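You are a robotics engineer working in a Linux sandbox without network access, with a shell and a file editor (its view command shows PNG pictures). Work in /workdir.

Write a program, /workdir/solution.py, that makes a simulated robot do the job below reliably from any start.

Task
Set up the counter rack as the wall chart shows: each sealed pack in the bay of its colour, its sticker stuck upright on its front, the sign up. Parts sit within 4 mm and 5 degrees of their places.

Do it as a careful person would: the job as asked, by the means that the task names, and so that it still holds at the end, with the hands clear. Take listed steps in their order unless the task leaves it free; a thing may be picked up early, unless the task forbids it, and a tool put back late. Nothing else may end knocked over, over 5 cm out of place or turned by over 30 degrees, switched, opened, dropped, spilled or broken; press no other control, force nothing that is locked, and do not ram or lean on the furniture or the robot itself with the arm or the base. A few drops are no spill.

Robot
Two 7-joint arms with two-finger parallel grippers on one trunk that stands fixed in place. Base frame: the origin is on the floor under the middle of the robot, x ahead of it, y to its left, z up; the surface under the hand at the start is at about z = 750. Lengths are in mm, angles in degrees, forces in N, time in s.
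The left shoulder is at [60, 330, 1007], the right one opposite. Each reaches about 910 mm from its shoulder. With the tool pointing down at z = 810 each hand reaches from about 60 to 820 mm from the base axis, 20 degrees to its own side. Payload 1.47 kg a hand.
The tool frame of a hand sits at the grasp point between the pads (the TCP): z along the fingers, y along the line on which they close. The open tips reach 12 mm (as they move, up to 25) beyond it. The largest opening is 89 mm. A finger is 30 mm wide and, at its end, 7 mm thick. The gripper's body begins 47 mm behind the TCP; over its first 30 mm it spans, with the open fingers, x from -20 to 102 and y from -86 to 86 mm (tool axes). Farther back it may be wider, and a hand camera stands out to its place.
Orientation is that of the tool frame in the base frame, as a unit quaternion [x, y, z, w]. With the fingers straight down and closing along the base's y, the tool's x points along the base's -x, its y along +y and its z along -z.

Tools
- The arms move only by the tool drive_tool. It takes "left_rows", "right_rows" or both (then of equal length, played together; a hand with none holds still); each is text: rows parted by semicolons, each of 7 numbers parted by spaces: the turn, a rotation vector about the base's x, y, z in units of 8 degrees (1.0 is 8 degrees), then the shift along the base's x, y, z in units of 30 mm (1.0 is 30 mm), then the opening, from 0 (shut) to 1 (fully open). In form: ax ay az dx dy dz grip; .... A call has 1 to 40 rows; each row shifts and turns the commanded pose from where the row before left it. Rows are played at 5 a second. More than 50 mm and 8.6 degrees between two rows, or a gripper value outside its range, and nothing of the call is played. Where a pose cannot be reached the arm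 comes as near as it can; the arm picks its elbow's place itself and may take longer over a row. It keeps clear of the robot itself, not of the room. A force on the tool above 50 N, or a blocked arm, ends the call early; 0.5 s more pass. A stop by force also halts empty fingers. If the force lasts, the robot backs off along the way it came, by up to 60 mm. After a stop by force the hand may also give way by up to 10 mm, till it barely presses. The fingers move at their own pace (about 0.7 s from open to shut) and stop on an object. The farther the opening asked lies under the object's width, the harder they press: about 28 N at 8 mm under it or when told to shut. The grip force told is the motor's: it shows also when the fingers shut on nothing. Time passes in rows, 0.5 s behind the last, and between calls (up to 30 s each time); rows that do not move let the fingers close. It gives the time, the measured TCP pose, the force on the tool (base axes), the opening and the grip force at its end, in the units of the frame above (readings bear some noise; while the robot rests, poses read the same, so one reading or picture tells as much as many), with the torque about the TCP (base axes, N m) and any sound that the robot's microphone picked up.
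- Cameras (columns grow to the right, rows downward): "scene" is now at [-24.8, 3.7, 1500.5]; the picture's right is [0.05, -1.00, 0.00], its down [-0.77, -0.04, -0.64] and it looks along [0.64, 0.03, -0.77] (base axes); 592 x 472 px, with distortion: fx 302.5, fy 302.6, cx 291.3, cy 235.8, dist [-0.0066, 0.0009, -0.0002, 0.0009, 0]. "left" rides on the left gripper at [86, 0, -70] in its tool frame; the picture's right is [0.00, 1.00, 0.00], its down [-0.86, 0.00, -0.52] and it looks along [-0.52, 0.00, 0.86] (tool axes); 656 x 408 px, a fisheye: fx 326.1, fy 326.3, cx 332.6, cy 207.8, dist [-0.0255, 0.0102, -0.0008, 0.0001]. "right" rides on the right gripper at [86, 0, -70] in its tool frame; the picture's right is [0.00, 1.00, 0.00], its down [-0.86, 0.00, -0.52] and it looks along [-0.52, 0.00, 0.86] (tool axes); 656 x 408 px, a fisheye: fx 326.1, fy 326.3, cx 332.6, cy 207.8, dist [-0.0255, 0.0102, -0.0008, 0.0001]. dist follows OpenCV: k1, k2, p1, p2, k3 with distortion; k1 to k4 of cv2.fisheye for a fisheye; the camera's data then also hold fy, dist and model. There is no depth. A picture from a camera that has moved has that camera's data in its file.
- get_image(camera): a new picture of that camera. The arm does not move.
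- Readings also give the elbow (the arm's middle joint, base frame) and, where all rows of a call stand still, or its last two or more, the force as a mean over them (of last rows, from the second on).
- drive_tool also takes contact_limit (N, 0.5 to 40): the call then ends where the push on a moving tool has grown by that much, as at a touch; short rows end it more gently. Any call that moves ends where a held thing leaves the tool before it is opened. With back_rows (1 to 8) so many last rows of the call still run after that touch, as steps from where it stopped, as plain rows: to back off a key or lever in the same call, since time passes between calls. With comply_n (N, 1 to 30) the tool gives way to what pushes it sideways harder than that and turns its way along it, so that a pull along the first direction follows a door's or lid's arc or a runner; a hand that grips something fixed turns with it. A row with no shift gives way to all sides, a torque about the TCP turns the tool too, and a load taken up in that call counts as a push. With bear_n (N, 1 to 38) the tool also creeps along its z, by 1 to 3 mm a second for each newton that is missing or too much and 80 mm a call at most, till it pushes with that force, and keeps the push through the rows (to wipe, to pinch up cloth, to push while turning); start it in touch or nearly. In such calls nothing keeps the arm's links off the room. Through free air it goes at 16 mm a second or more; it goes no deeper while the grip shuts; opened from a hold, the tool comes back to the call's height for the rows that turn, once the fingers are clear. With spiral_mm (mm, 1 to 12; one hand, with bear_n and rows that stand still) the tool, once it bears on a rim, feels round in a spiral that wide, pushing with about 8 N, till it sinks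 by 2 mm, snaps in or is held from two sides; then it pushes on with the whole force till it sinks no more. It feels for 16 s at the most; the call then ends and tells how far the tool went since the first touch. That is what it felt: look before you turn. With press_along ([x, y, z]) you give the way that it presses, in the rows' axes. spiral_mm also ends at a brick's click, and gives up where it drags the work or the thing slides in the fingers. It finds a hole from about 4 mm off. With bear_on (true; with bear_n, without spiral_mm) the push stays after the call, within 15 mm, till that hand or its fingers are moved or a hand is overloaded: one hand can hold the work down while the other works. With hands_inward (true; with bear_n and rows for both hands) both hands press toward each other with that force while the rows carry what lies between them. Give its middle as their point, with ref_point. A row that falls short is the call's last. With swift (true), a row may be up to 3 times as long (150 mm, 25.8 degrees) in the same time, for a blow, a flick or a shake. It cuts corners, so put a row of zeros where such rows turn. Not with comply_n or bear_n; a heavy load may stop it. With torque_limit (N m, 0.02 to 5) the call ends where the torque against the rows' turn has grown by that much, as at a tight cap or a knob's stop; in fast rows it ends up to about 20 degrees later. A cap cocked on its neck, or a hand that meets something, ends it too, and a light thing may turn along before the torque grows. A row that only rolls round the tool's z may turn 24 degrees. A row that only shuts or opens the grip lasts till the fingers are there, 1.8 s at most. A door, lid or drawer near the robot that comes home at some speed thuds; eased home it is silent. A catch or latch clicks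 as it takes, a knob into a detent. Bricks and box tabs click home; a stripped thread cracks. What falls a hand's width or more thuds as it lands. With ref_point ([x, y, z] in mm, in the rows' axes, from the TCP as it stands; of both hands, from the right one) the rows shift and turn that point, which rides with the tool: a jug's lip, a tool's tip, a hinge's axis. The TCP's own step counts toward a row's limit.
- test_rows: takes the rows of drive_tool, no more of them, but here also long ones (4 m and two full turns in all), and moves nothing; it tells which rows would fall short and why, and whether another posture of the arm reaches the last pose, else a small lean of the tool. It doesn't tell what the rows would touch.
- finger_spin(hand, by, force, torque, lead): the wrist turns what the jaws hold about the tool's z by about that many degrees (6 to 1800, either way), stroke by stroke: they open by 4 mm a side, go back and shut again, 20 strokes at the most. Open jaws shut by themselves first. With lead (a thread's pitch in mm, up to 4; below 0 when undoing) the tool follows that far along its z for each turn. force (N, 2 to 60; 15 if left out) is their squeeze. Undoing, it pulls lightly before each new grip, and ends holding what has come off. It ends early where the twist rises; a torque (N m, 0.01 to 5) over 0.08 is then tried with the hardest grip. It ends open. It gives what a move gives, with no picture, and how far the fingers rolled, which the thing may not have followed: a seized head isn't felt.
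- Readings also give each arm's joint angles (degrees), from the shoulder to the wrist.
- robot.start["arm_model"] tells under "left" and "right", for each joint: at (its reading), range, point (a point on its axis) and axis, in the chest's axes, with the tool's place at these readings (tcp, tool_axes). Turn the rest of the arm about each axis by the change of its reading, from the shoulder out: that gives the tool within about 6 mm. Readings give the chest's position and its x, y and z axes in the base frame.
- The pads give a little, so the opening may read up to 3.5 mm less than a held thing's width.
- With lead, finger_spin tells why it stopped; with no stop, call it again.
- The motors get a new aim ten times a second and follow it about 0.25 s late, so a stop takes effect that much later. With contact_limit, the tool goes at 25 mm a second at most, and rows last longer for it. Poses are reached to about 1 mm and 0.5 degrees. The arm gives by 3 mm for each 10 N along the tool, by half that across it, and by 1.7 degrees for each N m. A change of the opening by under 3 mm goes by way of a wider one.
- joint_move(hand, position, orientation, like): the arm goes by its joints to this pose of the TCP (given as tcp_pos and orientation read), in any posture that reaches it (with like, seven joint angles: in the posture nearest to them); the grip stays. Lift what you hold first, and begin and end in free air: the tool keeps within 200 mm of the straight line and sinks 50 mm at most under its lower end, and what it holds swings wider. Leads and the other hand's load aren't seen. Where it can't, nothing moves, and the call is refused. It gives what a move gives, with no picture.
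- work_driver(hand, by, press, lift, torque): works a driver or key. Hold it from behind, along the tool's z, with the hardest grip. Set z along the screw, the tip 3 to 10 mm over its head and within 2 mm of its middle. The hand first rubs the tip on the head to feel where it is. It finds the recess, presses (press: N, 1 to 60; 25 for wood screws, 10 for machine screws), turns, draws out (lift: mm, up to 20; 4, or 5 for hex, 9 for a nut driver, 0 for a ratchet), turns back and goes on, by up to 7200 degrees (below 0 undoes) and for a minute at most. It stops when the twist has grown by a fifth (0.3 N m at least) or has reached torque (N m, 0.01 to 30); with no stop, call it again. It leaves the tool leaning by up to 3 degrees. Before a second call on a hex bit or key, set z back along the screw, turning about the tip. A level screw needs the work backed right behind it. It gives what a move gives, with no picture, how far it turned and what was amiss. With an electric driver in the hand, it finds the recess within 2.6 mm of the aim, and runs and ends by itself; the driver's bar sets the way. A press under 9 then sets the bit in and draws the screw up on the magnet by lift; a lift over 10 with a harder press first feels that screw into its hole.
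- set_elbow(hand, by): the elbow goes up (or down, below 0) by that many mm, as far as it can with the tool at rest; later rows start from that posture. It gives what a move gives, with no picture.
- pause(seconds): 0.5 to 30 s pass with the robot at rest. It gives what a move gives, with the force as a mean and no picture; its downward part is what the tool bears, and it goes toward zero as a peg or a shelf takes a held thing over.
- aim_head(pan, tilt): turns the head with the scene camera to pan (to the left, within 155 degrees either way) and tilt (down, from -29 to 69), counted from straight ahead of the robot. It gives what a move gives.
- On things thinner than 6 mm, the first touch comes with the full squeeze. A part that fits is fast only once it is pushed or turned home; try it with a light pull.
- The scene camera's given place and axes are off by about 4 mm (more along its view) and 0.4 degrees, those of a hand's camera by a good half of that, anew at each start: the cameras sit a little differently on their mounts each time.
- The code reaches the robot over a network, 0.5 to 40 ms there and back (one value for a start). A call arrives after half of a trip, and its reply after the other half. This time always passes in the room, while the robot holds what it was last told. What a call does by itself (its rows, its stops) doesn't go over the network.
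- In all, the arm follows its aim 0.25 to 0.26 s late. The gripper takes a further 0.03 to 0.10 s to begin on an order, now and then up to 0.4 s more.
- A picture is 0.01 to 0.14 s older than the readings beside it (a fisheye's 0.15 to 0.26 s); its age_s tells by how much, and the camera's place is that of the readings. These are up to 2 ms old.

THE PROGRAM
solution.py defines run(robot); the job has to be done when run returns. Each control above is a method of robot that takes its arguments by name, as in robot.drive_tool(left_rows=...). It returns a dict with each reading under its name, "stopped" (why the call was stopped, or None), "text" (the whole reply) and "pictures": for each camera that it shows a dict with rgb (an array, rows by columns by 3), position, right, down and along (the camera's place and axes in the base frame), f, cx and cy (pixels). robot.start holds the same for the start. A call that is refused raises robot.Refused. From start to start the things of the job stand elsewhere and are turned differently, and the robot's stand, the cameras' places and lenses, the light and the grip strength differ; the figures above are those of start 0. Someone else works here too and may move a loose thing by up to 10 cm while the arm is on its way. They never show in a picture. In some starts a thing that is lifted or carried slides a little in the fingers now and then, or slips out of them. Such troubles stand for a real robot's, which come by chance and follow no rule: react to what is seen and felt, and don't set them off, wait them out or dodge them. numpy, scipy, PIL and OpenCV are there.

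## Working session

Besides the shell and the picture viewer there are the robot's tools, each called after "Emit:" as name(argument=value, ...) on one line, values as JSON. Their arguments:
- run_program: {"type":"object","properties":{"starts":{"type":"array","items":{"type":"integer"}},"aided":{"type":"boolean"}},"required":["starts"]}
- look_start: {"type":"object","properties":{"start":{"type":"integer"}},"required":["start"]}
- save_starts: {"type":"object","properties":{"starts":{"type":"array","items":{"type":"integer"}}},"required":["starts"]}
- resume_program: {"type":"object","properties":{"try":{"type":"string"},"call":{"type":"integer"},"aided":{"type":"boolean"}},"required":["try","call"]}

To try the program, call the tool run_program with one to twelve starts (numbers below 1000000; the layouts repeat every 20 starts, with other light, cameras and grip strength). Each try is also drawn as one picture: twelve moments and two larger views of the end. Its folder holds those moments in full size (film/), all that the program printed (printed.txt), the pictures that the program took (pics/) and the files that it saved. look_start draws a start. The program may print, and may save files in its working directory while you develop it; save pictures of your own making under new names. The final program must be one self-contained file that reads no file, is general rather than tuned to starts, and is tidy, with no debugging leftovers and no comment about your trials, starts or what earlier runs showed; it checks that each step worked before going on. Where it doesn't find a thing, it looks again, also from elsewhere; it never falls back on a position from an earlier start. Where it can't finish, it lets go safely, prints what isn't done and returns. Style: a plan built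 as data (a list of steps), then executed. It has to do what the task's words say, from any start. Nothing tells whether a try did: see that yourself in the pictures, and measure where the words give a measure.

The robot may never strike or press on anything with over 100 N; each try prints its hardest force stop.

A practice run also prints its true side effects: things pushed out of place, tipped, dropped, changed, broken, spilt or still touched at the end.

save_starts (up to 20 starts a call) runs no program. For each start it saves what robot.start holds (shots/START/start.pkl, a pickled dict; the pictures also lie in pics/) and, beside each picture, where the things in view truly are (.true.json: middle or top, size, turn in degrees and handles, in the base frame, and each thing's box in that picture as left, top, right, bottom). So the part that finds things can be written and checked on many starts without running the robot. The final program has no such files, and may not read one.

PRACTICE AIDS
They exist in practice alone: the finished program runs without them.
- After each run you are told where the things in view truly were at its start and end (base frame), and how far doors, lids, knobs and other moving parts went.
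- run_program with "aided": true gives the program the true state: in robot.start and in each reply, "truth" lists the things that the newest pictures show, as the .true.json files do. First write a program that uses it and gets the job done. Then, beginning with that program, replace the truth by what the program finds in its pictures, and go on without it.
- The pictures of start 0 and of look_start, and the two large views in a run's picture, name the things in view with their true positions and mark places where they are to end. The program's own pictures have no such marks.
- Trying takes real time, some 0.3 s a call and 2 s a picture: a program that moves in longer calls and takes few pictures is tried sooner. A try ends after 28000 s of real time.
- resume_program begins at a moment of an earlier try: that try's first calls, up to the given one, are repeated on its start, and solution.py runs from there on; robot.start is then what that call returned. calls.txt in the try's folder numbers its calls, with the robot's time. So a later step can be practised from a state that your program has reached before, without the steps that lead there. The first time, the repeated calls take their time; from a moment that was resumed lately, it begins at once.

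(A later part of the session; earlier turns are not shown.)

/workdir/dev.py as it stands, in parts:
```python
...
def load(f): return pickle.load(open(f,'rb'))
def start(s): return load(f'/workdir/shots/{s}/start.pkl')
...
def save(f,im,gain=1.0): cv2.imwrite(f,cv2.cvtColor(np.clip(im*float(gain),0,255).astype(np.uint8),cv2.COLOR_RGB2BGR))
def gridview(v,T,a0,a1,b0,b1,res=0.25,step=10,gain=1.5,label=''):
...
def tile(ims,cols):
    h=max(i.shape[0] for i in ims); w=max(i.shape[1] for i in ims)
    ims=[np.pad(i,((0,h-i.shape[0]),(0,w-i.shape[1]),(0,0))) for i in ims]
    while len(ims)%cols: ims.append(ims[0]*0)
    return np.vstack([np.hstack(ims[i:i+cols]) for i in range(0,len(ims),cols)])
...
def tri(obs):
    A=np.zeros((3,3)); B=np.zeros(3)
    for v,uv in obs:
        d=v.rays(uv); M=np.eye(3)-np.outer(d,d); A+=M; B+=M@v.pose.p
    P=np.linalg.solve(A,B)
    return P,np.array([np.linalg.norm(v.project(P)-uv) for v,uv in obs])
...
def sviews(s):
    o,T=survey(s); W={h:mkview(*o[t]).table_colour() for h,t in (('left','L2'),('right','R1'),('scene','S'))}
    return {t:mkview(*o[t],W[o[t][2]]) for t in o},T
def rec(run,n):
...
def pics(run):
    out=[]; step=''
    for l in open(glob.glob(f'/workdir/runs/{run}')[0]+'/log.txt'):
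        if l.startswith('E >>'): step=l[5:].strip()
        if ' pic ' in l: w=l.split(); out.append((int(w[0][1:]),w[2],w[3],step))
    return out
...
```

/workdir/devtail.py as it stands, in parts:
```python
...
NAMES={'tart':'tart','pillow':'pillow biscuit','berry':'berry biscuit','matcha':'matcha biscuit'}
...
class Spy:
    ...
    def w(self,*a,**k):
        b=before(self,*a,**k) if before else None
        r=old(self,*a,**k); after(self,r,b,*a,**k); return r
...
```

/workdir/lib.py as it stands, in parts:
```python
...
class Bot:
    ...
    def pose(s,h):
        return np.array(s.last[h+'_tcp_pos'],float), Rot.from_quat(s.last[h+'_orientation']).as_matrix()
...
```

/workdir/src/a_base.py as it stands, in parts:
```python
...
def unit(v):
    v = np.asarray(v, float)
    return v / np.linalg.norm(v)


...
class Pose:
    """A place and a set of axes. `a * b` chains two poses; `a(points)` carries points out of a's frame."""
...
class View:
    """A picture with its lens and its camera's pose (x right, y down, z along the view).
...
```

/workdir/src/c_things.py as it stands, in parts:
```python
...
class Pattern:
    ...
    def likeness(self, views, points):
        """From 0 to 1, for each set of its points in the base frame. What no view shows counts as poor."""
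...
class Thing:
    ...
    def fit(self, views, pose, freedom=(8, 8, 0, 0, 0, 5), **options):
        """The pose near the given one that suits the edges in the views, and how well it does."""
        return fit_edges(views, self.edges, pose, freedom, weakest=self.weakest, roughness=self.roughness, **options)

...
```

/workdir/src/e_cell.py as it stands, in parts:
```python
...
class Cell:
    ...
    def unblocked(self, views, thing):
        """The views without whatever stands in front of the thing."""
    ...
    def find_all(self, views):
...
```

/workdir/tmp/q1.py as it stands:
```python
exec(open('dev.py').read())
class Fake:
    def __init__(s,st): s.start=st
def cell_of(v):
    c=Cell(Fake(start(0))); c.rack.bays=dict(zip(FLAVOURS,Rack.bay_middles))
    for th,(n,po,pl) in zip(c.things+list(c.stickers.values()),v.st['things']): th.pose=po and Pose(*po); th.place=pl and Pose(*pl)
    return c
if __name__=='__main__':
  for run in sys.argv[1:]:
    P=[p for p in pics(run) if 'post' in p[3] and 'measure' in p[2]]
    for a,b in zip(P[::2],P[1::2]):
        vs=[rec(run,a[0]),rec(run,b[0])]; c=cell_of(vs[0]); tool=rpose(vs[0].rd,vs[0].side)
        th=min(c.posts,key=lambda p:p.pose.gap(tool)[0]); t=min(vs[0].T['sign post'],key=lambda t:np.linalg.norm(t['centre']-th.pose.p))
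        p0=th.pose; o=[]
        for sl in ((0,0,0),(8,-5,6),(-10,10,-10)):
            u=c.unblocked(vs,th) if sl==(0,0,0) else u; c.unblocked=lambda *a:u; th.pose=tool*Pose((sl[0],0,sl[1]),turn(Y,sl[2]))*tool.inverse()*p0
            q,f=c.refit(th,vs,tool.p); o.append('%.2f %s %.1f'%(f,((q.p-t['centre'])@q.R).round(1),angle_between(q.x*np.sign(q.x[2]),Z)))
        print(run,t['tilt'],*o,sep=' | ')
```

```bash
cd /workdir; grep -B9 -A1 "TROUBLE the fingers" runs/026_start1[12]/log.txt | cut -c18-190; cat > tmp/t1.py <<'E'
exec(open('dev.py').read())
for run in ('026_start11','026_start12'):
  for n,c,who,step in pics(run):
    v=load(f'runs/{run}/%03d.pkl'%n)[1]
    print(run,n,who[-20:],[(t['centre'],t['yaw']) for t in v if t['name']=='sealed pillow biscuit pack']) if 'pillow' in step else 0
E
./py tmp/t1.py
```

```text
log.txt-E found [('rack', [511.0, 76.0]), ('sign', None), ('sticker stand', [489.0, -249.0]), ('bowl', [672.0, 373.0]), ('tart pack', [470.0, 374.0]), ('pillow pack', [372.0
log.txt-E plan ('pillow pack', 'left', [0], 17)
log.txt-  #94 joint l install/approach/go/swing [ 372  238 1024] F [-0.3, 0.0, 0.8] w 88.8  [-37 -34  57 126   0  85 110]
log.txt-  #95 drive l approach/go [373 235 849] F [-0.7, -0.7, 0.1] w 66.2  
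log.txt-  #97 pic l install/approach/look
log.txt-E track pillow pack True fit 0.36 moved [2.4 0.6] err [-0.9  0.9  0. ] y0.9 t0/0
log.txt-  #99 drive l install/pick_up [372 234 839] F [-0.5, -0.2, 0.3] w 66.2  
log.txt-  #100 drive l install/pick_up/feel [372 236 800] F [-0.5, 0.3, 2.7] w 66.2 STOP stopped in row 10 (left hand): TOUCH 
log.txt-  #101 drive l install/pick_up [372 235 871] F [0.9, -0.3, 0.2] w 66.2  
log.txt:E TROUBLE the fingers didn't get round the pillow pack
log.txt-E >> seat the pillow pack: the fingers didn't get round the pillow pack

log.txt-E plan ('pillow pack', 'right', [4], 25)
log.txt-  #66 drive l park/go [ 658  -65 1026] F [-0.4, 0.0, 0.0] w 63.9  
log.txt-  #67 joint l approach/park/go/swing [ 330  560 1080] F [-0.5, -0.1, 0.5] w 63.9  [-54 -25  11 122   5  82 135]
log.txt-  #69 drive r approach/go [536 130 846] F [-0.2, -0.1, -0.2] w 65.9  
log.txt-  #71 pic r install/approach/look
log.txt-E track pillow pack True fit 0.41 moved [0.9 1. ] err [0.8 1.9 0. ] y1.4 t0/0
log.txt-  #73 drive r install/pick_up [538 129 836] F [0.2, -0.1, -0.5] w 65.9  
log.txt-  #74 drive r install/pick_up/feel [538 130 800] F [0.0, 0.2, 0.6] w 65.9 STOP stopped in row 10 (right hand): TOUCH 
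log.txt-  #75 drive r install/pick_up [538 128 870] F [-0.2, 1.0, 0.2] w 65.9  
log.txt:E TROUBLE the fingers didn't get round the pillow pack
log.txt-E >> seat the pillow pack: the fingers didn't get round the pillow pack
026_start11 18 nstall/approach/look [([369.0, 237.0, 763.0], -173.0)]
026_start11 27 insert/measure/look [([519.0, 115.0, 867.0], -97.0)]
026_start11 29 insert/measure/look [([519.0, 115.0, 867.0], -97.0)]
026_start11 32 insert/measure/look [([523.0, 113.0, 849.0], -97.0)]
026_start11 34 insert/measure/look [([523.0, 113.0, 849.0], -97.0)]
026_start11 46 arry_out/survey/look [([370.0, 238.0, 763.0], -174.0)]
026_start11 50 arry_out/survey/look [([370.0, 238.0, 763.0], -174.0)]
026_start11 53 arry_out/survey/look [([370.0, 238.0, 763.0], -174.0)]
026_start11 59 nstall/approach/look [([370.0, 238.0, 763.0], -174.0)]
026_start11 68 insert/measure/look [([519.0, 114.0, 866.0], -98.0)]
026_start11 70 insert/measure/look [([519.0, 114.0, 866.0], -98.0)]
026_start11 83 arry_out/survey/look [([371.0, 239.0, 763.0], -173.0)]
026_start11 88 arry_out/survey/look [([371.0, 239.0, 763.0], -173.0)]
026_start11 92 arry_out/survey/look [([371.0, 239.0, 763.0], -173.0)]
026_start11 97 nstall/approach/look [([371.0, 239.0, 763.0], -173.0)]
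026_start12 71 nstall/approach/look [([543.0, 131.0, 763.0], 112.0)]
026_start12 82 arry_out/survey/look [([517.0, 163.0, 763.0], 111.0)]
026_start12 87 arry_out/survey/look [([517.0, 163.0, 763.0], 111.0)]
026_start12 91 arry_out/survey/look [([517.0, 163.0, 763.0], 111.0)]
026_start12 96 nstall/approach/look [([517.0, 163.0, 763.0], 111.0)]
026_start12 105 insert/measure/look [([687.0, 15.0, 866.0], -90.0)]
026_start12 107 insert/measure/look [([687.0, 15.0, 866.0], -90.0)]
026_start12 110 insert/measure/look [([693.0, 17.0, 849.0], -90.0)]
026_start12 112 insert/measure/look [([693.0, 17.0, 849.0], -90.0)]
026_start12 117 rry_out/install/look [([684.0, 17.0, 824.0], -90.0)]
026_start12 119 rry_out/install/look [([684.0, 17.0, 824.0], -90.0)]
```

```bash
cd /workdir; cat tmp/plan.py; grep -E "^E (plan|track m|>> seat the m)|drag" runs/026_start12/log.txt | tail -32| cut -c1-140;  grep -E "^E (plan|track m|>> seat the m)|drag" runs/026_start18/log.txt | cut -c1-140 | sed -n 5,50p
```

```text
exec(open('dev.py').read()); exec(open('src/z_run.py').read())
import time
class Fake:
    def __init__(s,st): s.start=st
for s in map(int,sys.argv[1:]):
    T=truth(s)
    if s<10: T.update(survey(20+s)[1])
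    cell=Cell(Fake(start(s))); t0=time.time()
    cell.rack.pose=tpose(T['counter rack'][0]).shifted(-46*Z); cell.rack.bays=dict(zip(FLAVOURS,Rack.bay_middles))
    for f,p in cell.packs.items(): p.pose=tpose(T['sealed %s pack'%NAMES[f.name]][0])
    cell.sign.pose=tpose(T['shop sign'][0])
    if 'weighing bowl' in T: cell.bowl.pose=tpose(T['weighing bowl'][0]); cell.bowl.pose.p[2]=TABLE
    if 'sticker stand' in T: cell.stand.pose=tpose(T['sticker stand'][0]); cell.stand.pose.p[2]=TABLE
    for p,t in zip(cell.posts,T['sign post']): p.pose=flat(*t['centre'],t['yaw']+YAWFIX if (YAWFIX:=45) else 0)
    F=Fitter(cell); out=[]
    for step in make_plan(cell):
        if isinstance(step.subject,list):
            ways=[w for w in step.subject if not w.thing.place]; t1=time.time(); pl=F.plan(ways)
            if pl:
                w,route,path=pl; h=cell.hands[w.side]
                out.append('%s:%s%d n%d c%.0f f%.0f h%.0f %.0fs'%(step.title.split()[-2][:3],w.side[0],[i for i,x in enumerate(ways) if x is w][0],len(route),h.arm.posture(path)[1],min(99,F.room_to_grasp(w,w.thing.pose)),max(p.p[2] for p in route)-750,time.time()-t1))
            else: w=ways[0]; out.append(step.title.split()[-2]+':NONE')
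            w.thing.place=w.place; cell.put(cell.rack,cell.rack.pose)
    print(s,' | '.join(out),flush=True)
  #152 drive l drag_free/go [689 246 870] F [-0.3, 0.6, 0.3] w 0.1  
  #153 drive l approach/drag_free/feel [687 246 804] F [-0.1, 0.6, -0.5] w 0.1  
  #154 drive l approach/drag_free/press [688 246 800] F [-1.4, 0.2, 2.6] w 0.1  
  #155 drive l approach/drag_free/press [653 266 800] F [0.2, -0.2, 2.8] w 0.1  
  #156 drive l approach/drag_free [652 267 868] F [-0.5, 0.9, 0.2] w 0.1  
E plan None
  #158 drive l drag_free/go [652 268 868] F [-0.2, -0.2, -0.1] w 0.1  
  #159 drive l approach/drag_free/feel [652 267 803] F [0.7, -0.7, 0.1] w 0.1  
  #160 drive l approach/drag_free/press [653 267 800] F [0.7, 0.3, 2.5] w 0.1  
  #161 drive l approach/drag_free/press [632 301 800] F [-0.6, -0.4, 3.4] w 0.1  
  #162 drive l approach/drag_free [632 302 868] F [1.2, 0.1, 1.4] w 0.1  
E plan None
  #164 drive l drag_free/go [633 302 869] F [0.2, 0.8, 1.4] w 0.1  
  #165 drive l approach/drag_free/feel [633 303 803] F [-0.1, 0.4, -0.3] w 0.1  
  #166 drive l approach/drag_free/press [633 302 800] F [-0.2, 0.3, 2.2] w 0.1  
  #167 drive l approach/drag_free/press [598 322 800] F [0.7, -1.3, 2.8] w 0.1  
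  #168 drive l approach/drag_free [597 323 868] F [-0.3, -1.0, -0.1] w 0.1  
E plan None
  #170 drive l drag_free/go [598 321 868] F [0.3, -0.1, 0.5] w 0.1  
  #171 drive l approach/drag_free/feel [598 322 803] F [-0.4, -0.3, -0.2] w 0.1  
  #172 drive l approach/drag_free/press [598 322 800] F [-0.7, 0.3, 2.7] w 0.1  
  #173 drive l approach/drag_free/press [558 321 800] F [0.9, 0.1, 2.2] w 0.1  
  #174 drive l approach/drag_free [558 322 868] F [-0.3, 0.0, 0.4] w 0.1  
E plan ('matcha pack', 'right', [6], 33)
E track matcha pack False fit 0.21 moved [0. 0.] err [ 4.6 -1.4  0. ] y-0.8 t0/0
E >> seat the matcha pack: the matcha pack isn't where it was
E plan ('matcha pack', 'right', [6], 33)
E track matcha pack False fit 0.32 moved [0. 0.] err [2.7 0.3 0. ] y-0.5 t0/0
E >> seat the matcha pack: the matcha pack isn't where it was
E plan ('matcha pack', 'right', [6], 33)
E track matcha pack False fit 0.32 moved [0. 0.] err [2.8 0.2 0. ] y-0.6 t0/0
E >> seat the matcha pack: the matcha pack isn't where it was
E plan None
  #104 drive l drag_free/go [ 630  188 1026] F [0.0, -0.4, 0.6] w 0.0  
  #105 joint l approach/drag_free/go/swing [ 698  366 1025] F [-0.1, 1.0, -0.6] w 0.0  [-4 37  1 56  0 88 -6]
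  #106 drive l drag_free/go [699 367 869] F [-0.4, -0.3, 0.1] w 0.0  
  #107 drive l approach/drag_free/feel [698 367 805] F [0.0, -0.5, 0.4] w 0.0  
  #108 drive l approach/drag_free/press [698 367 790] F [0.7, 0.9, 0.5] w 0.0  
  #109 drive l approach/drag_free/press [658 366 774] F [0.9, 0.9, 0.6] w 0.0  
  #110 drive l approach/drag_free [658 366 845] F [-0.1, 0.2, -0.5] w 0.0  
E plan None
  #112 drive l drag_free/go [658 368 870] F [0.2, -0.3, -1.3] w 0.0  
  #113 drive l approach/drag_free/feel [658 367 805] F [0.6, 0.2, 0.2] w 0.0  
  #114 drive l approach/drag_free/press [658 367 790] F [0.2, -0.5, 0.6] w 0.0  
  #115 drive l approach/drag_free/press [638 402 778] F [-0.5, 0.1, 1.4] w 0.0  
  #116 drive l approach/drag_free [639 403 848] F [0.0, -0.4, 0.0] w 0.0  
E plan None
  #118 drive l drag_free/go [638 401 871] F [0.3, -0.6, -0.1] w 0.0  
  #119 drive l approach/drag_free/feel [638 400 804] F [0.9, 0.9, -0.3] w 0.0  
  #120 drive l approach/drag_free/press [638 400 790] F [0.8, 0.4, -0.4] w 0.0  
  #121 drive l approach/drag_free/press [638 441 779] F [-0.2, 0.2, 1.7] w 0.0  
  #122 drive l approach/drag_free [638 440 850] F [-0.7, -0.9, 0.9] w 0.0  
E plan ('matcha pack', 'left', [2], 37)
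E track matcha pack True fit 0.82 moved [75.6 37.1] err [-0.   0.8  0. ] y0.3 t0/0
E plan None
  #130 drive l drag_free/go [701 490 870] F [0.4, 0.9, 0.5] w 0.2  
  #131 drive l approach/drag_free/feel [701 489 804] F [-0.3, -0.1, -0.2] w 0.2  
  #132 drive l approach/drag_free/press [702 489 800] F [-0.7, 0.0, 3.6] w 0.2  
  #133 drive l approach/drag_free/press [668 427 800] F [0.6, -0.3, 1.8] w 0.2  
  #134 drive l approach/drag_free [667 427 868] F [-0.5, -0.1, -0.4] w 0.2  
E plan None
  #136 drive l drag_free/go [667 428 868] F [0.6, 0.2, -0.8] w 0.2  
  #137 drive l approach/drag_free/feel [667 429 803] F [0.1, 0.5, 0.1] w 0.2  
  #138 drive l approach/drag_free/press [667 429 800] F [-1.7, -0.9, 2.5] w 0.2  
  #139 drive l approach/drag_free/press [627 429 800] F [0.7, -0.8, 2.5] w 0.2  
  #140 drive l approach/drag_free [626 428 870] F [-0.1, 0.3, -0.2] w 0.2  
E plan None
  #142 drive l drag_free/go [626 428 870] F [-0.2, 0.7, 0.2] w 0.2  
  #143 drive l approach/drag_free/feel [626 428 803] F [0.5, -0.4, -0.5] w 0.2  
  #144 drive l approach/drag_free/press [626 428 800] F [-0.5, -0.1, 2.8] w 0.2  
  #145 drive l approach/drag_free/press [666 428 800] F [-0.4, 0.0, 1.8] w 0.2  
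  #146 drive l approach/drag_free [666 428 870] F [0.7, 0.2, -0.5] w 0.2  
E plan None
  #148 drive l drag_free/go [667 429 871] F [0.2, -0.1, 0.0] w 0.2  
  #149 drive l approach/drag_free/feel [667 428 803] F [0.1, 0.1, 0.2] w 0.2  
  #150 drive l approach/drag_free/press [667 428 800] F [-1.4, -0.5, 3.5] w 0.2  
  #151 drive l approach/drag_free/press [627 428 800] F [1.7, 0.4, 2.5] w 0.2  
  #152 drive l approach/drag_free [626 428 870] F [0.0, -0.1, -0.8] w 0.2  
```

```bash
cd /workdir; ls runs/003_start1 runs/002_start1 | tr '\n' ' '; cat > tmp/t1.py <<'E'
exec(open('dev.py').read())
ims=[]
for f in sorted(glob.glob('runs/003_start1/*c*.pkl')):
    p=load(f); p=p[0] if isinstance(p,(tuple,list)) else p; print(f,p.keys()); ims.append(np.ascontiguousarray(p['rgb'][::-1,::-1]))
save('tmp/o.png',tile(ims,2),1.2)
E
./py tmp/t1.py
```

```text
runs/002_start1: pics  runs/003_start1: c0.pkl c1.pkl c2.pkl c3.pkl c4.pkl calls.txt film film.png pics printed.txt solution.py runs/003_start1/c0.pkl dict_keys(['position', 'right', 'down', 'along', 'f', 'cx', 'cy', 'fy', 'dist', 'model', 'age_s', 'rgb'])
runs/003_start1/c1.pkl dict_keys(['position', 'right', 'down', 'along', 'f', 'cx', 'cy', 'fy', 'dist', 'model', 'age_s', 'rgb'])
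runs/003_start1/c2.pkl dict_keys(['position', 'right', 'down', 'along', 'f', 'cx', 'cy', 'fy', 'dist', 'model', 'age_s', 'rgb'])
runs/003_start1/c3.pkl dict_keys(['position', 'right', 'down', 'along', 'f', 'cx', 'cy', 'fy', 'dist', 'model', 'age_s', 'rgb'])
runs/003_start1/c4.pkl dict_keys(['position', 'right', 'down', 'along', 'f', 'cx', 'cy', 'fy', 'dist', 'model', 'age_s', 'rgb'])
```

View /workdir/tmp/o.png

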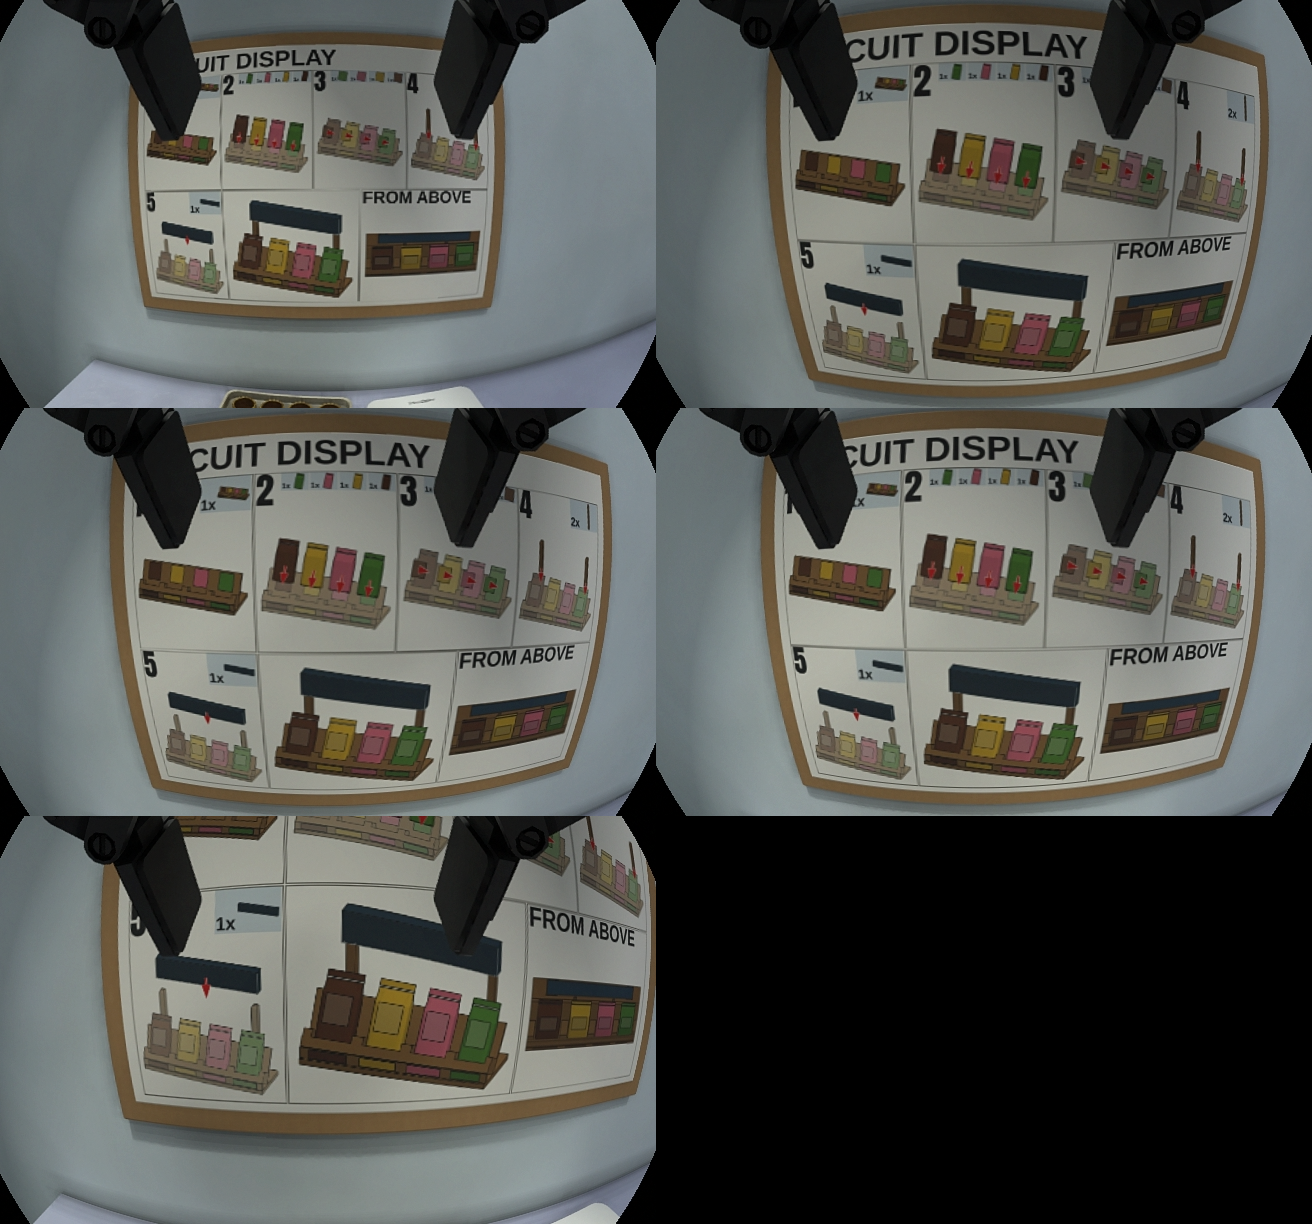

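```bash
cd /workdir; cat > tmp/t1.py <<'E'
exec(open('dev.py').read())
p=load('runs/003_start1/c4.pkl'); p=p[0] if isinstance(p,(tuple,list)) else p
v=View(p); print(v.pose.p,v.pose.z)
V=[View(load(f'runs/003_start1/c{i}.pkl') if isinstance(load(f'runs/003_start1/c{i}.pkl'),dict) else load(f'runs/003_start1/c{i}.pkl')[0]) for i in range(5)]
fl=lambda u,w:(655-u,407-w)
# frame corners in c0 and c1
for a,b in (((143,307),(808-656,378)),((492,308),(1226-656,358)),((505,52),(1264-656,55))):
    print(tri([(V[0],fl(*a)),(V[1],fl(*b))]))
P=[tri([(V[0],fl(*a)),(V[1],fl(*b))])[0] for a,b in (((143,307),(808-656,378)),((492,308),(1226-656,358)))]
x=unit((P[1]-P[0])*(1,1,0)); T=Pose(P[0],np.column_stack([x,Z,np.cross(x,Z)]))
im=gridview(v,T,125,300,20,170,res=0.125,step=10,gain=2.0); save('tmp/o.png',im)
E
./py tmp/t1.py
```

```text
[ 793.2  161.  1030.6] [ 0.98 -0.   -0.2 ]
(array([995.11, 319.46, 913.9 ]), array([2.79, 3.66]))
(array([1000.99, -200.66,  908.76]), array([3.24, 3.63]))
(array([1029.6 , -231.92, 1299.  ]), array([0.82, 0.99]))
```

View /workdir/tmp/o.png

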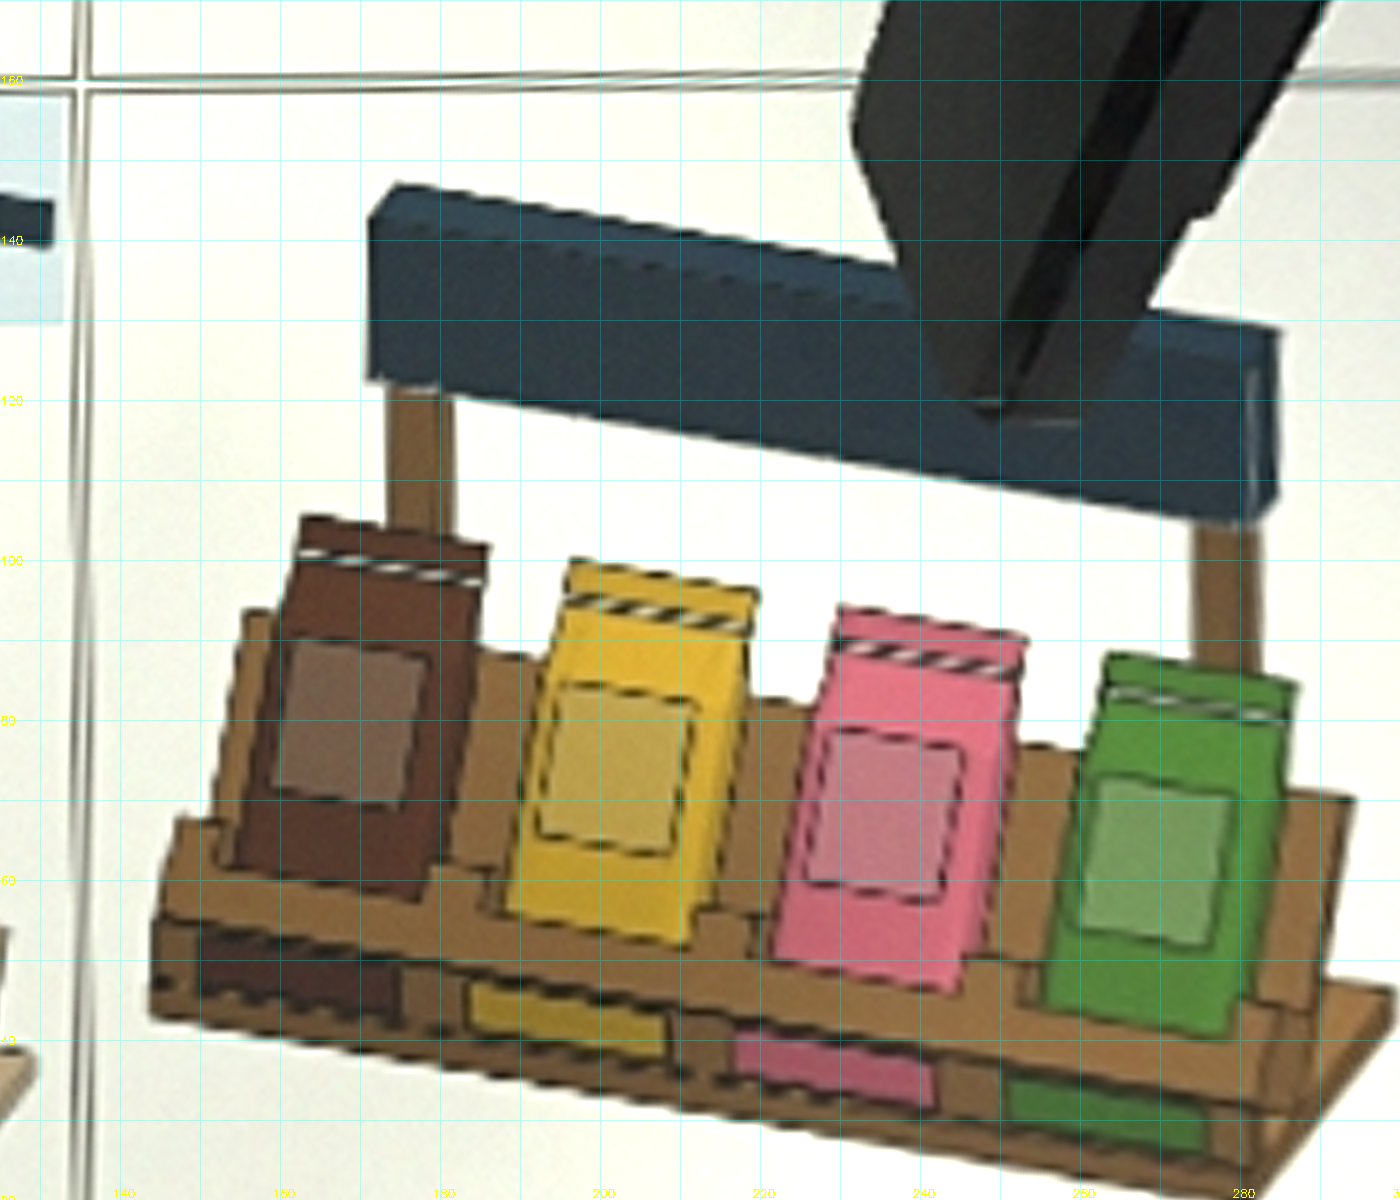

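```bash
cd /workdir; cat > tmp/p3.py <<'E'
exec(open('tmp/q1.py').read().split("if __name__")[0])
import time
def tname(th): return {'rack':'counter rack','sign':'shop sign','post':'sign post','bowl':'weighing bowl','sticker stand':'sticker stand'}.get(th.name) or 'sealed %s pack'%NAMES[th.flavour.name]
def sets(args):
    for a in args:
        if a.isdigit():
            V,T=sviews(int(a)); yield a,[V[t] for t in ('R1','L2','L1')],T; continue
        for d in sorted(glob.glob('runs/'+a)):
            run=d[5:]; vs=[]; T={}
            for p in pics(run)[:3]:
                v=rec(run,p[0]); vs.append(v)
                for k,ts in v.T.items(): T.setdefault(k,[]).extend(ts)
            st=rec(run,pics(run)[3][0]).st['hands']
            for i,p in enumerate(pics(run)[:3]):
                pic=load(f'runs/{run}/%03d.pkl'%p[0])[0]; m,W,_=st[vs[i].side]; w=View(pic,Pose(*m),W); w.clear=vs[i].clear; vs[i]=w
            yield run,vs,T
if __name__=='__main__':
  for s,vs,T in sets(sys.argv[1:]):
    cell=Cell(Fake(start(0))); t0=time.time()
    cell.find_all(vs); o=[]
    for th in cell.things:
        if not th.pose: o.append(th.name[:4]+' NONE'); continue
        ts=T.get(tname(th))
        if not ts: o.append(th.name[:4]+' ?'); continue
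        t=min(ts,key=lambda t:np.linalg.norm(th.pose.p[:2]-t['centre'][:2])); sym=180 if th.name in('post','sign') else 360
        y=(np.degrees(np.arctan2(th.pose.x[1],th.pose.x[0]))-t.get('yaw',0)-45*(th.name=='post')+sym/2)%sym-sym/2
        u=cell.unblocked(vs,th)
        o.append('%s %.0f,%.0f,%.0f f%.0f l%.0f'%(th.name[:2],*(th.pose.p[:2]-t['centre'][:2]),y*(th.name!='bowl'),100*th.fit(u,th.pose)[1],100*th.pattern.likeness(u,th.pose(th.pattern.points)[None])[0]))
    print(s[-7:],'|'.join(o),'%.0fs'%(time.time()-t0),flush=True)
E
export OMP_NUM_THREADS=1; (./py tmp/p3.py 20 21 22 23 24 25 26 27 28 29 > tmp/o1.txt &  ./py tmp/p3.py '025*' '026*' > tmp/o2.txt; wait); cat tmp/o1.txt tmp/o2.txt
```

```text
20 ra -0,-3,-0 f87 l79|si -1,-3,0 f99 l69|st -1,-2,-0 f100 l70|bo -0,-4,0 f87 l65|ta -1,-4,-0 f84 l83|pi -1,-3,-0 f74 l68|be -0,-3,0 f93 l72|ma -2,-4,0 f88 l71|po -1,-2,1 f100 l77|po -0,-3,1 f100 l64 12s
21 ra 0,-1,0 f89 l76|si 1,-0,-0 f81 l76|st -1,-1,-0 f86 l65|bo 1,-2,0 f98 l68|ta -0,-2,-1 f80 l79|pi 0,-0,-1 f79 l65|be 2,-1,-0 f90 l66|ma -1,-2,-0 f94 l77|po 0,-1,-7 f86 l69|po 0,-1,1 f96 l68 10s
22 ra -2,-1,0 f74 l83|si -1,-2,0 f96 l76|st -2,-2,0 f85 l74|bo -5,-3,0 f88 l68|ta -4,-3,0 f66 l82|pi -3,-1,1 f76 l66|be -3,-2,-0 f94 l71|ma -5,-2,0 f91 l78|po -2,-2,-6 f93 l72|po -1,-2,0 f94 l77 10s
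23 ra 1,-0,-0 f73 l83|si -1,0,0 f92 l76|st -1,-0,-1 f70 l70|bo 1,-1,0 f85 l75|ta 1,0,-0 f84 l82|pi 1,-1,-0 f68 l71|be 2,-1,-0 f95 l67|ma 0,-0,0 f79 l80|po 2,-0,1 f65 l83|po 2,0,-23 f72 l73 9s
24 ra 2,-1,0 f89 l71|si 2,-1,0 f80 l52|st 9,-1,-5 f100 l62|bowl ?|ta 0,-2,-1 f82 l75|pi 1,-1,0 f78 l63|be 1,-1,0 f95 l66|ma 3,-1,-0 f90 l63|po 2,-1,-0 f100 l77|po 2,-1,-25 f100 l73 8s
25 ra 1,0,-0 f80 l83|si 1,1,-0 f80 l67|st -0,1,-0 f91 l75|bo 0,-1,0 f92 l77|ta -1,-1,-1 f88 l86|pi 0,-1,0 f76 l77|be -0,0,0 f96 l75|ma -1,-0,0 f91 l81|po 1,-0,-6 f75 l83|po 1,0,-21 f68 l80 10s
26 ra -1,1,0 f87 l84|si -1,-1,0 f93 l69|st -1,-1,-1 f72 l62|bowl ?|ta -3,1,-1 f82 l83|pi -1,2,1 f72 l74|be -2,2,-0 f83 l73|ma -1,2,-0 f80 l68|po -0,2,-10 f93 l83|po -1,1,-6 f93 l82 14s
27 ra 1,-1,-0 f86 l85|si 1,-0,-1 f90 l70|st 2,-0,-0 f78 l78|bowl ?|ta -2,-2,-1 f80 l86|pi 0,-1,1 f74 l74|be -1,-2,1 f89 l78|ma -2,-0,-0 f93 l78|po 1,-1,-6 f100 l86|po 1,-2,2 f95 l80 9s
28 ra 1,1,-0 f68 l81|si -1,1,-1 f58 l77|st -0,1,-2 f66 l81|bo 1,1,0 f99 l67|ta -1,0,-0 f91 l79|pi -0,1,0 f72 l68|be -1,1,-0 f95 l73|ma -1,1,-0 f92 l73|po 1,1,-23 f73 l80|po 1,1,-18 f73 l78 12s
29 ra -1,-0,-0 f87 l80|si -1,-1,-1 f95 l67|st -1,-1,-1 f77 l60|bo -1,-1,0 f99 l71|ta -1,-0,0 f73 l87|pi -1,0,0 f74 l74|be -2,0,-0 f93 l74|ma -2,-0,-0 f88 l78|po -1,0,-21 f99 l79|po -1,1,11 f88 l77 10s
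start14 ra -0,-1,-0 f85 l81|si 0,0,-0 f72 l64|st -1,-0,-0 f89 l77|bo -1,-1,0 f99 l73|ta -0,-1,-0 f77 l84|pi -0,-0,0 f75 l78|be 0,-0,-0 f98 l76|ma -1,-0,-0 f97 l85|po -1,0,-9 f97 l83|po -1,-0,-1 f93 l70 12s
_start3 ra 1,-1,-0 f79 l77|si -1,-0,0 f99 l72|st -0,-0,-0 f98 l72|bo 0,-1,0 f88 l66|ta -1,-0,-0 f94 l74|pi 0,-1,-0 f81 l65|be 1,-1,-0 f95 l64|ma -1,-0,-0 f91 l81|po 1,-0,1 f99 l80|po 1,0,-23 f99 l69 10s
_start5 ra 1,-2,-0 f72 l82|si 1,-1,-0 f81 l58|st 0,-1,0 f100 l71|bo 1,-3,0 f87 l76|ta -0,-3,-1 f70 l88|pi 1,-2,0 f75 l77|be 0,-2,0 f87 l77|ma -0,-3,-0 f92 l81|po 1,-2,-6 f82 l81|po 2,-1,-21 f90 l77 8s
_start8 ra 1,-1,-1 f85 l85|si 0,-1,0 f95 l70|st 0,-1,0 f100 l82|bo 1,-2,0 f89 l78|ta -0,-1,-0 f78 l80|pi -0,-1,0 f68 l77|be -0,-0,-0 f85 l77|ma -1,-1,-0 f85 l77|po 1,-1,-23 f92 l86|po 1,-1,-18 f89 l86 9s
_start0 ra -0,-1,-0 f86 l79|si -1,-1,0 f97 l74|st -1,-0,-1 f93 l73|bo -2,-3,0 f100 l67|ta -2,-3,-0 f91 l82|pi -2,-1,0 f77 l68|be -1,-1,-0 f92 l72|ma -3,-2,0 f90 l68|po -1,-1,1 f100 l80|po -0,-1,1 f100 l68 10s
_start1 ra 0,-1,0 f92 l77|si 0,-1,-0 f92 l74|st -1,-1,0 f98 l66|bo -1,-2,0 f100 l64|ta -2,-3,-0 f95 l78|pi -0,-2,0 f95 l64|be 0,-2,-0 f96 l66|ma -2,-2,0 f97 l83|po 0,-2,-7 f91 l69|po 0,-2,1 f100 l69 10s
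start10 ra 1,-2,0 f87 l80|si 1,-3,0 f89 l78|st 2,-3,0 f95 l75|bo 2,-2,0 f91 l65|ta -1,-2,-1 f84 l78|pi 0,-2,-0 f67 l61|be -1,-2,-0 f91 l69|ma -0,-2,-0 f75 l68|po 1,-2,5 f100 l81|po 2,-2,-1 f100 l80 11s
start11 ra 1,2,-0 f93 l74|si -0,2,-1 f53 l68|st 1,3,-0 f61 l65|bo 2,2,0 f99 l69|ta 1,2,-1 f99 l78|pi 1,3,-0 f87 l63|be -0,2,0 f90 l67|ma 0,2,-0 f97 l77|po 1,3,-2 f72 l68|po 1,2,2 f83 l70 11s
start12 ra -3,1,-0 f88 l71|si -3,0,-0 f100 l59|st -4,1,-0 f81 l70|bowl ?|ta -3,-0,-1 f72 l73|pi -2,1,1 f72 l56|be -3,1,0 f81 l68|ma -4,0,-1 f90 l66|po -3,0,-3 f100 l73|po -3,1,-18 f100 l64 10s
start18 ra 0,-0,0 f91 l80|si -0,0,0 f98 l76|st -1,0,0 f100 l76|bowl ?|ta -1,-2,-0 f93 l71|pi 0,-1,-0 f82 l66|be 0,-0,-0 f97 l73|ma -1,-1,-0 f95 l63|po 0,-0,-9 f100 l78|po 0,-1,-7 f100 l75 11s
_start2 ra 0,0,0 f68 l86|si 0,-0,-0 f76 l71|st 0,2,-0 f71 l76|bo 0,0,0 f96 l74|ta -1,-0,0 f88 l88|pi -0,0,0 f73 l75|be -0,-0,-0 f94 l72|ma -1,-0,0 f95 l79|po 0,1,-6 f70 l73|po 1,0,-0 f68 l77 12s
_start4 ra -1,1,-0 f83 l82|si -1,-2,0 f69 l59|st 13,-6,-1 f72 l55|bowl ?|ta -2,1,-1 f72 l81|pi -1,1,0 f63 l70|be -1,1,0 f94 l71|ma 1,1,-0 f65 l69|po -0,1,-1 f92 l85|po 0,2,-25 f93 l80 8s
```

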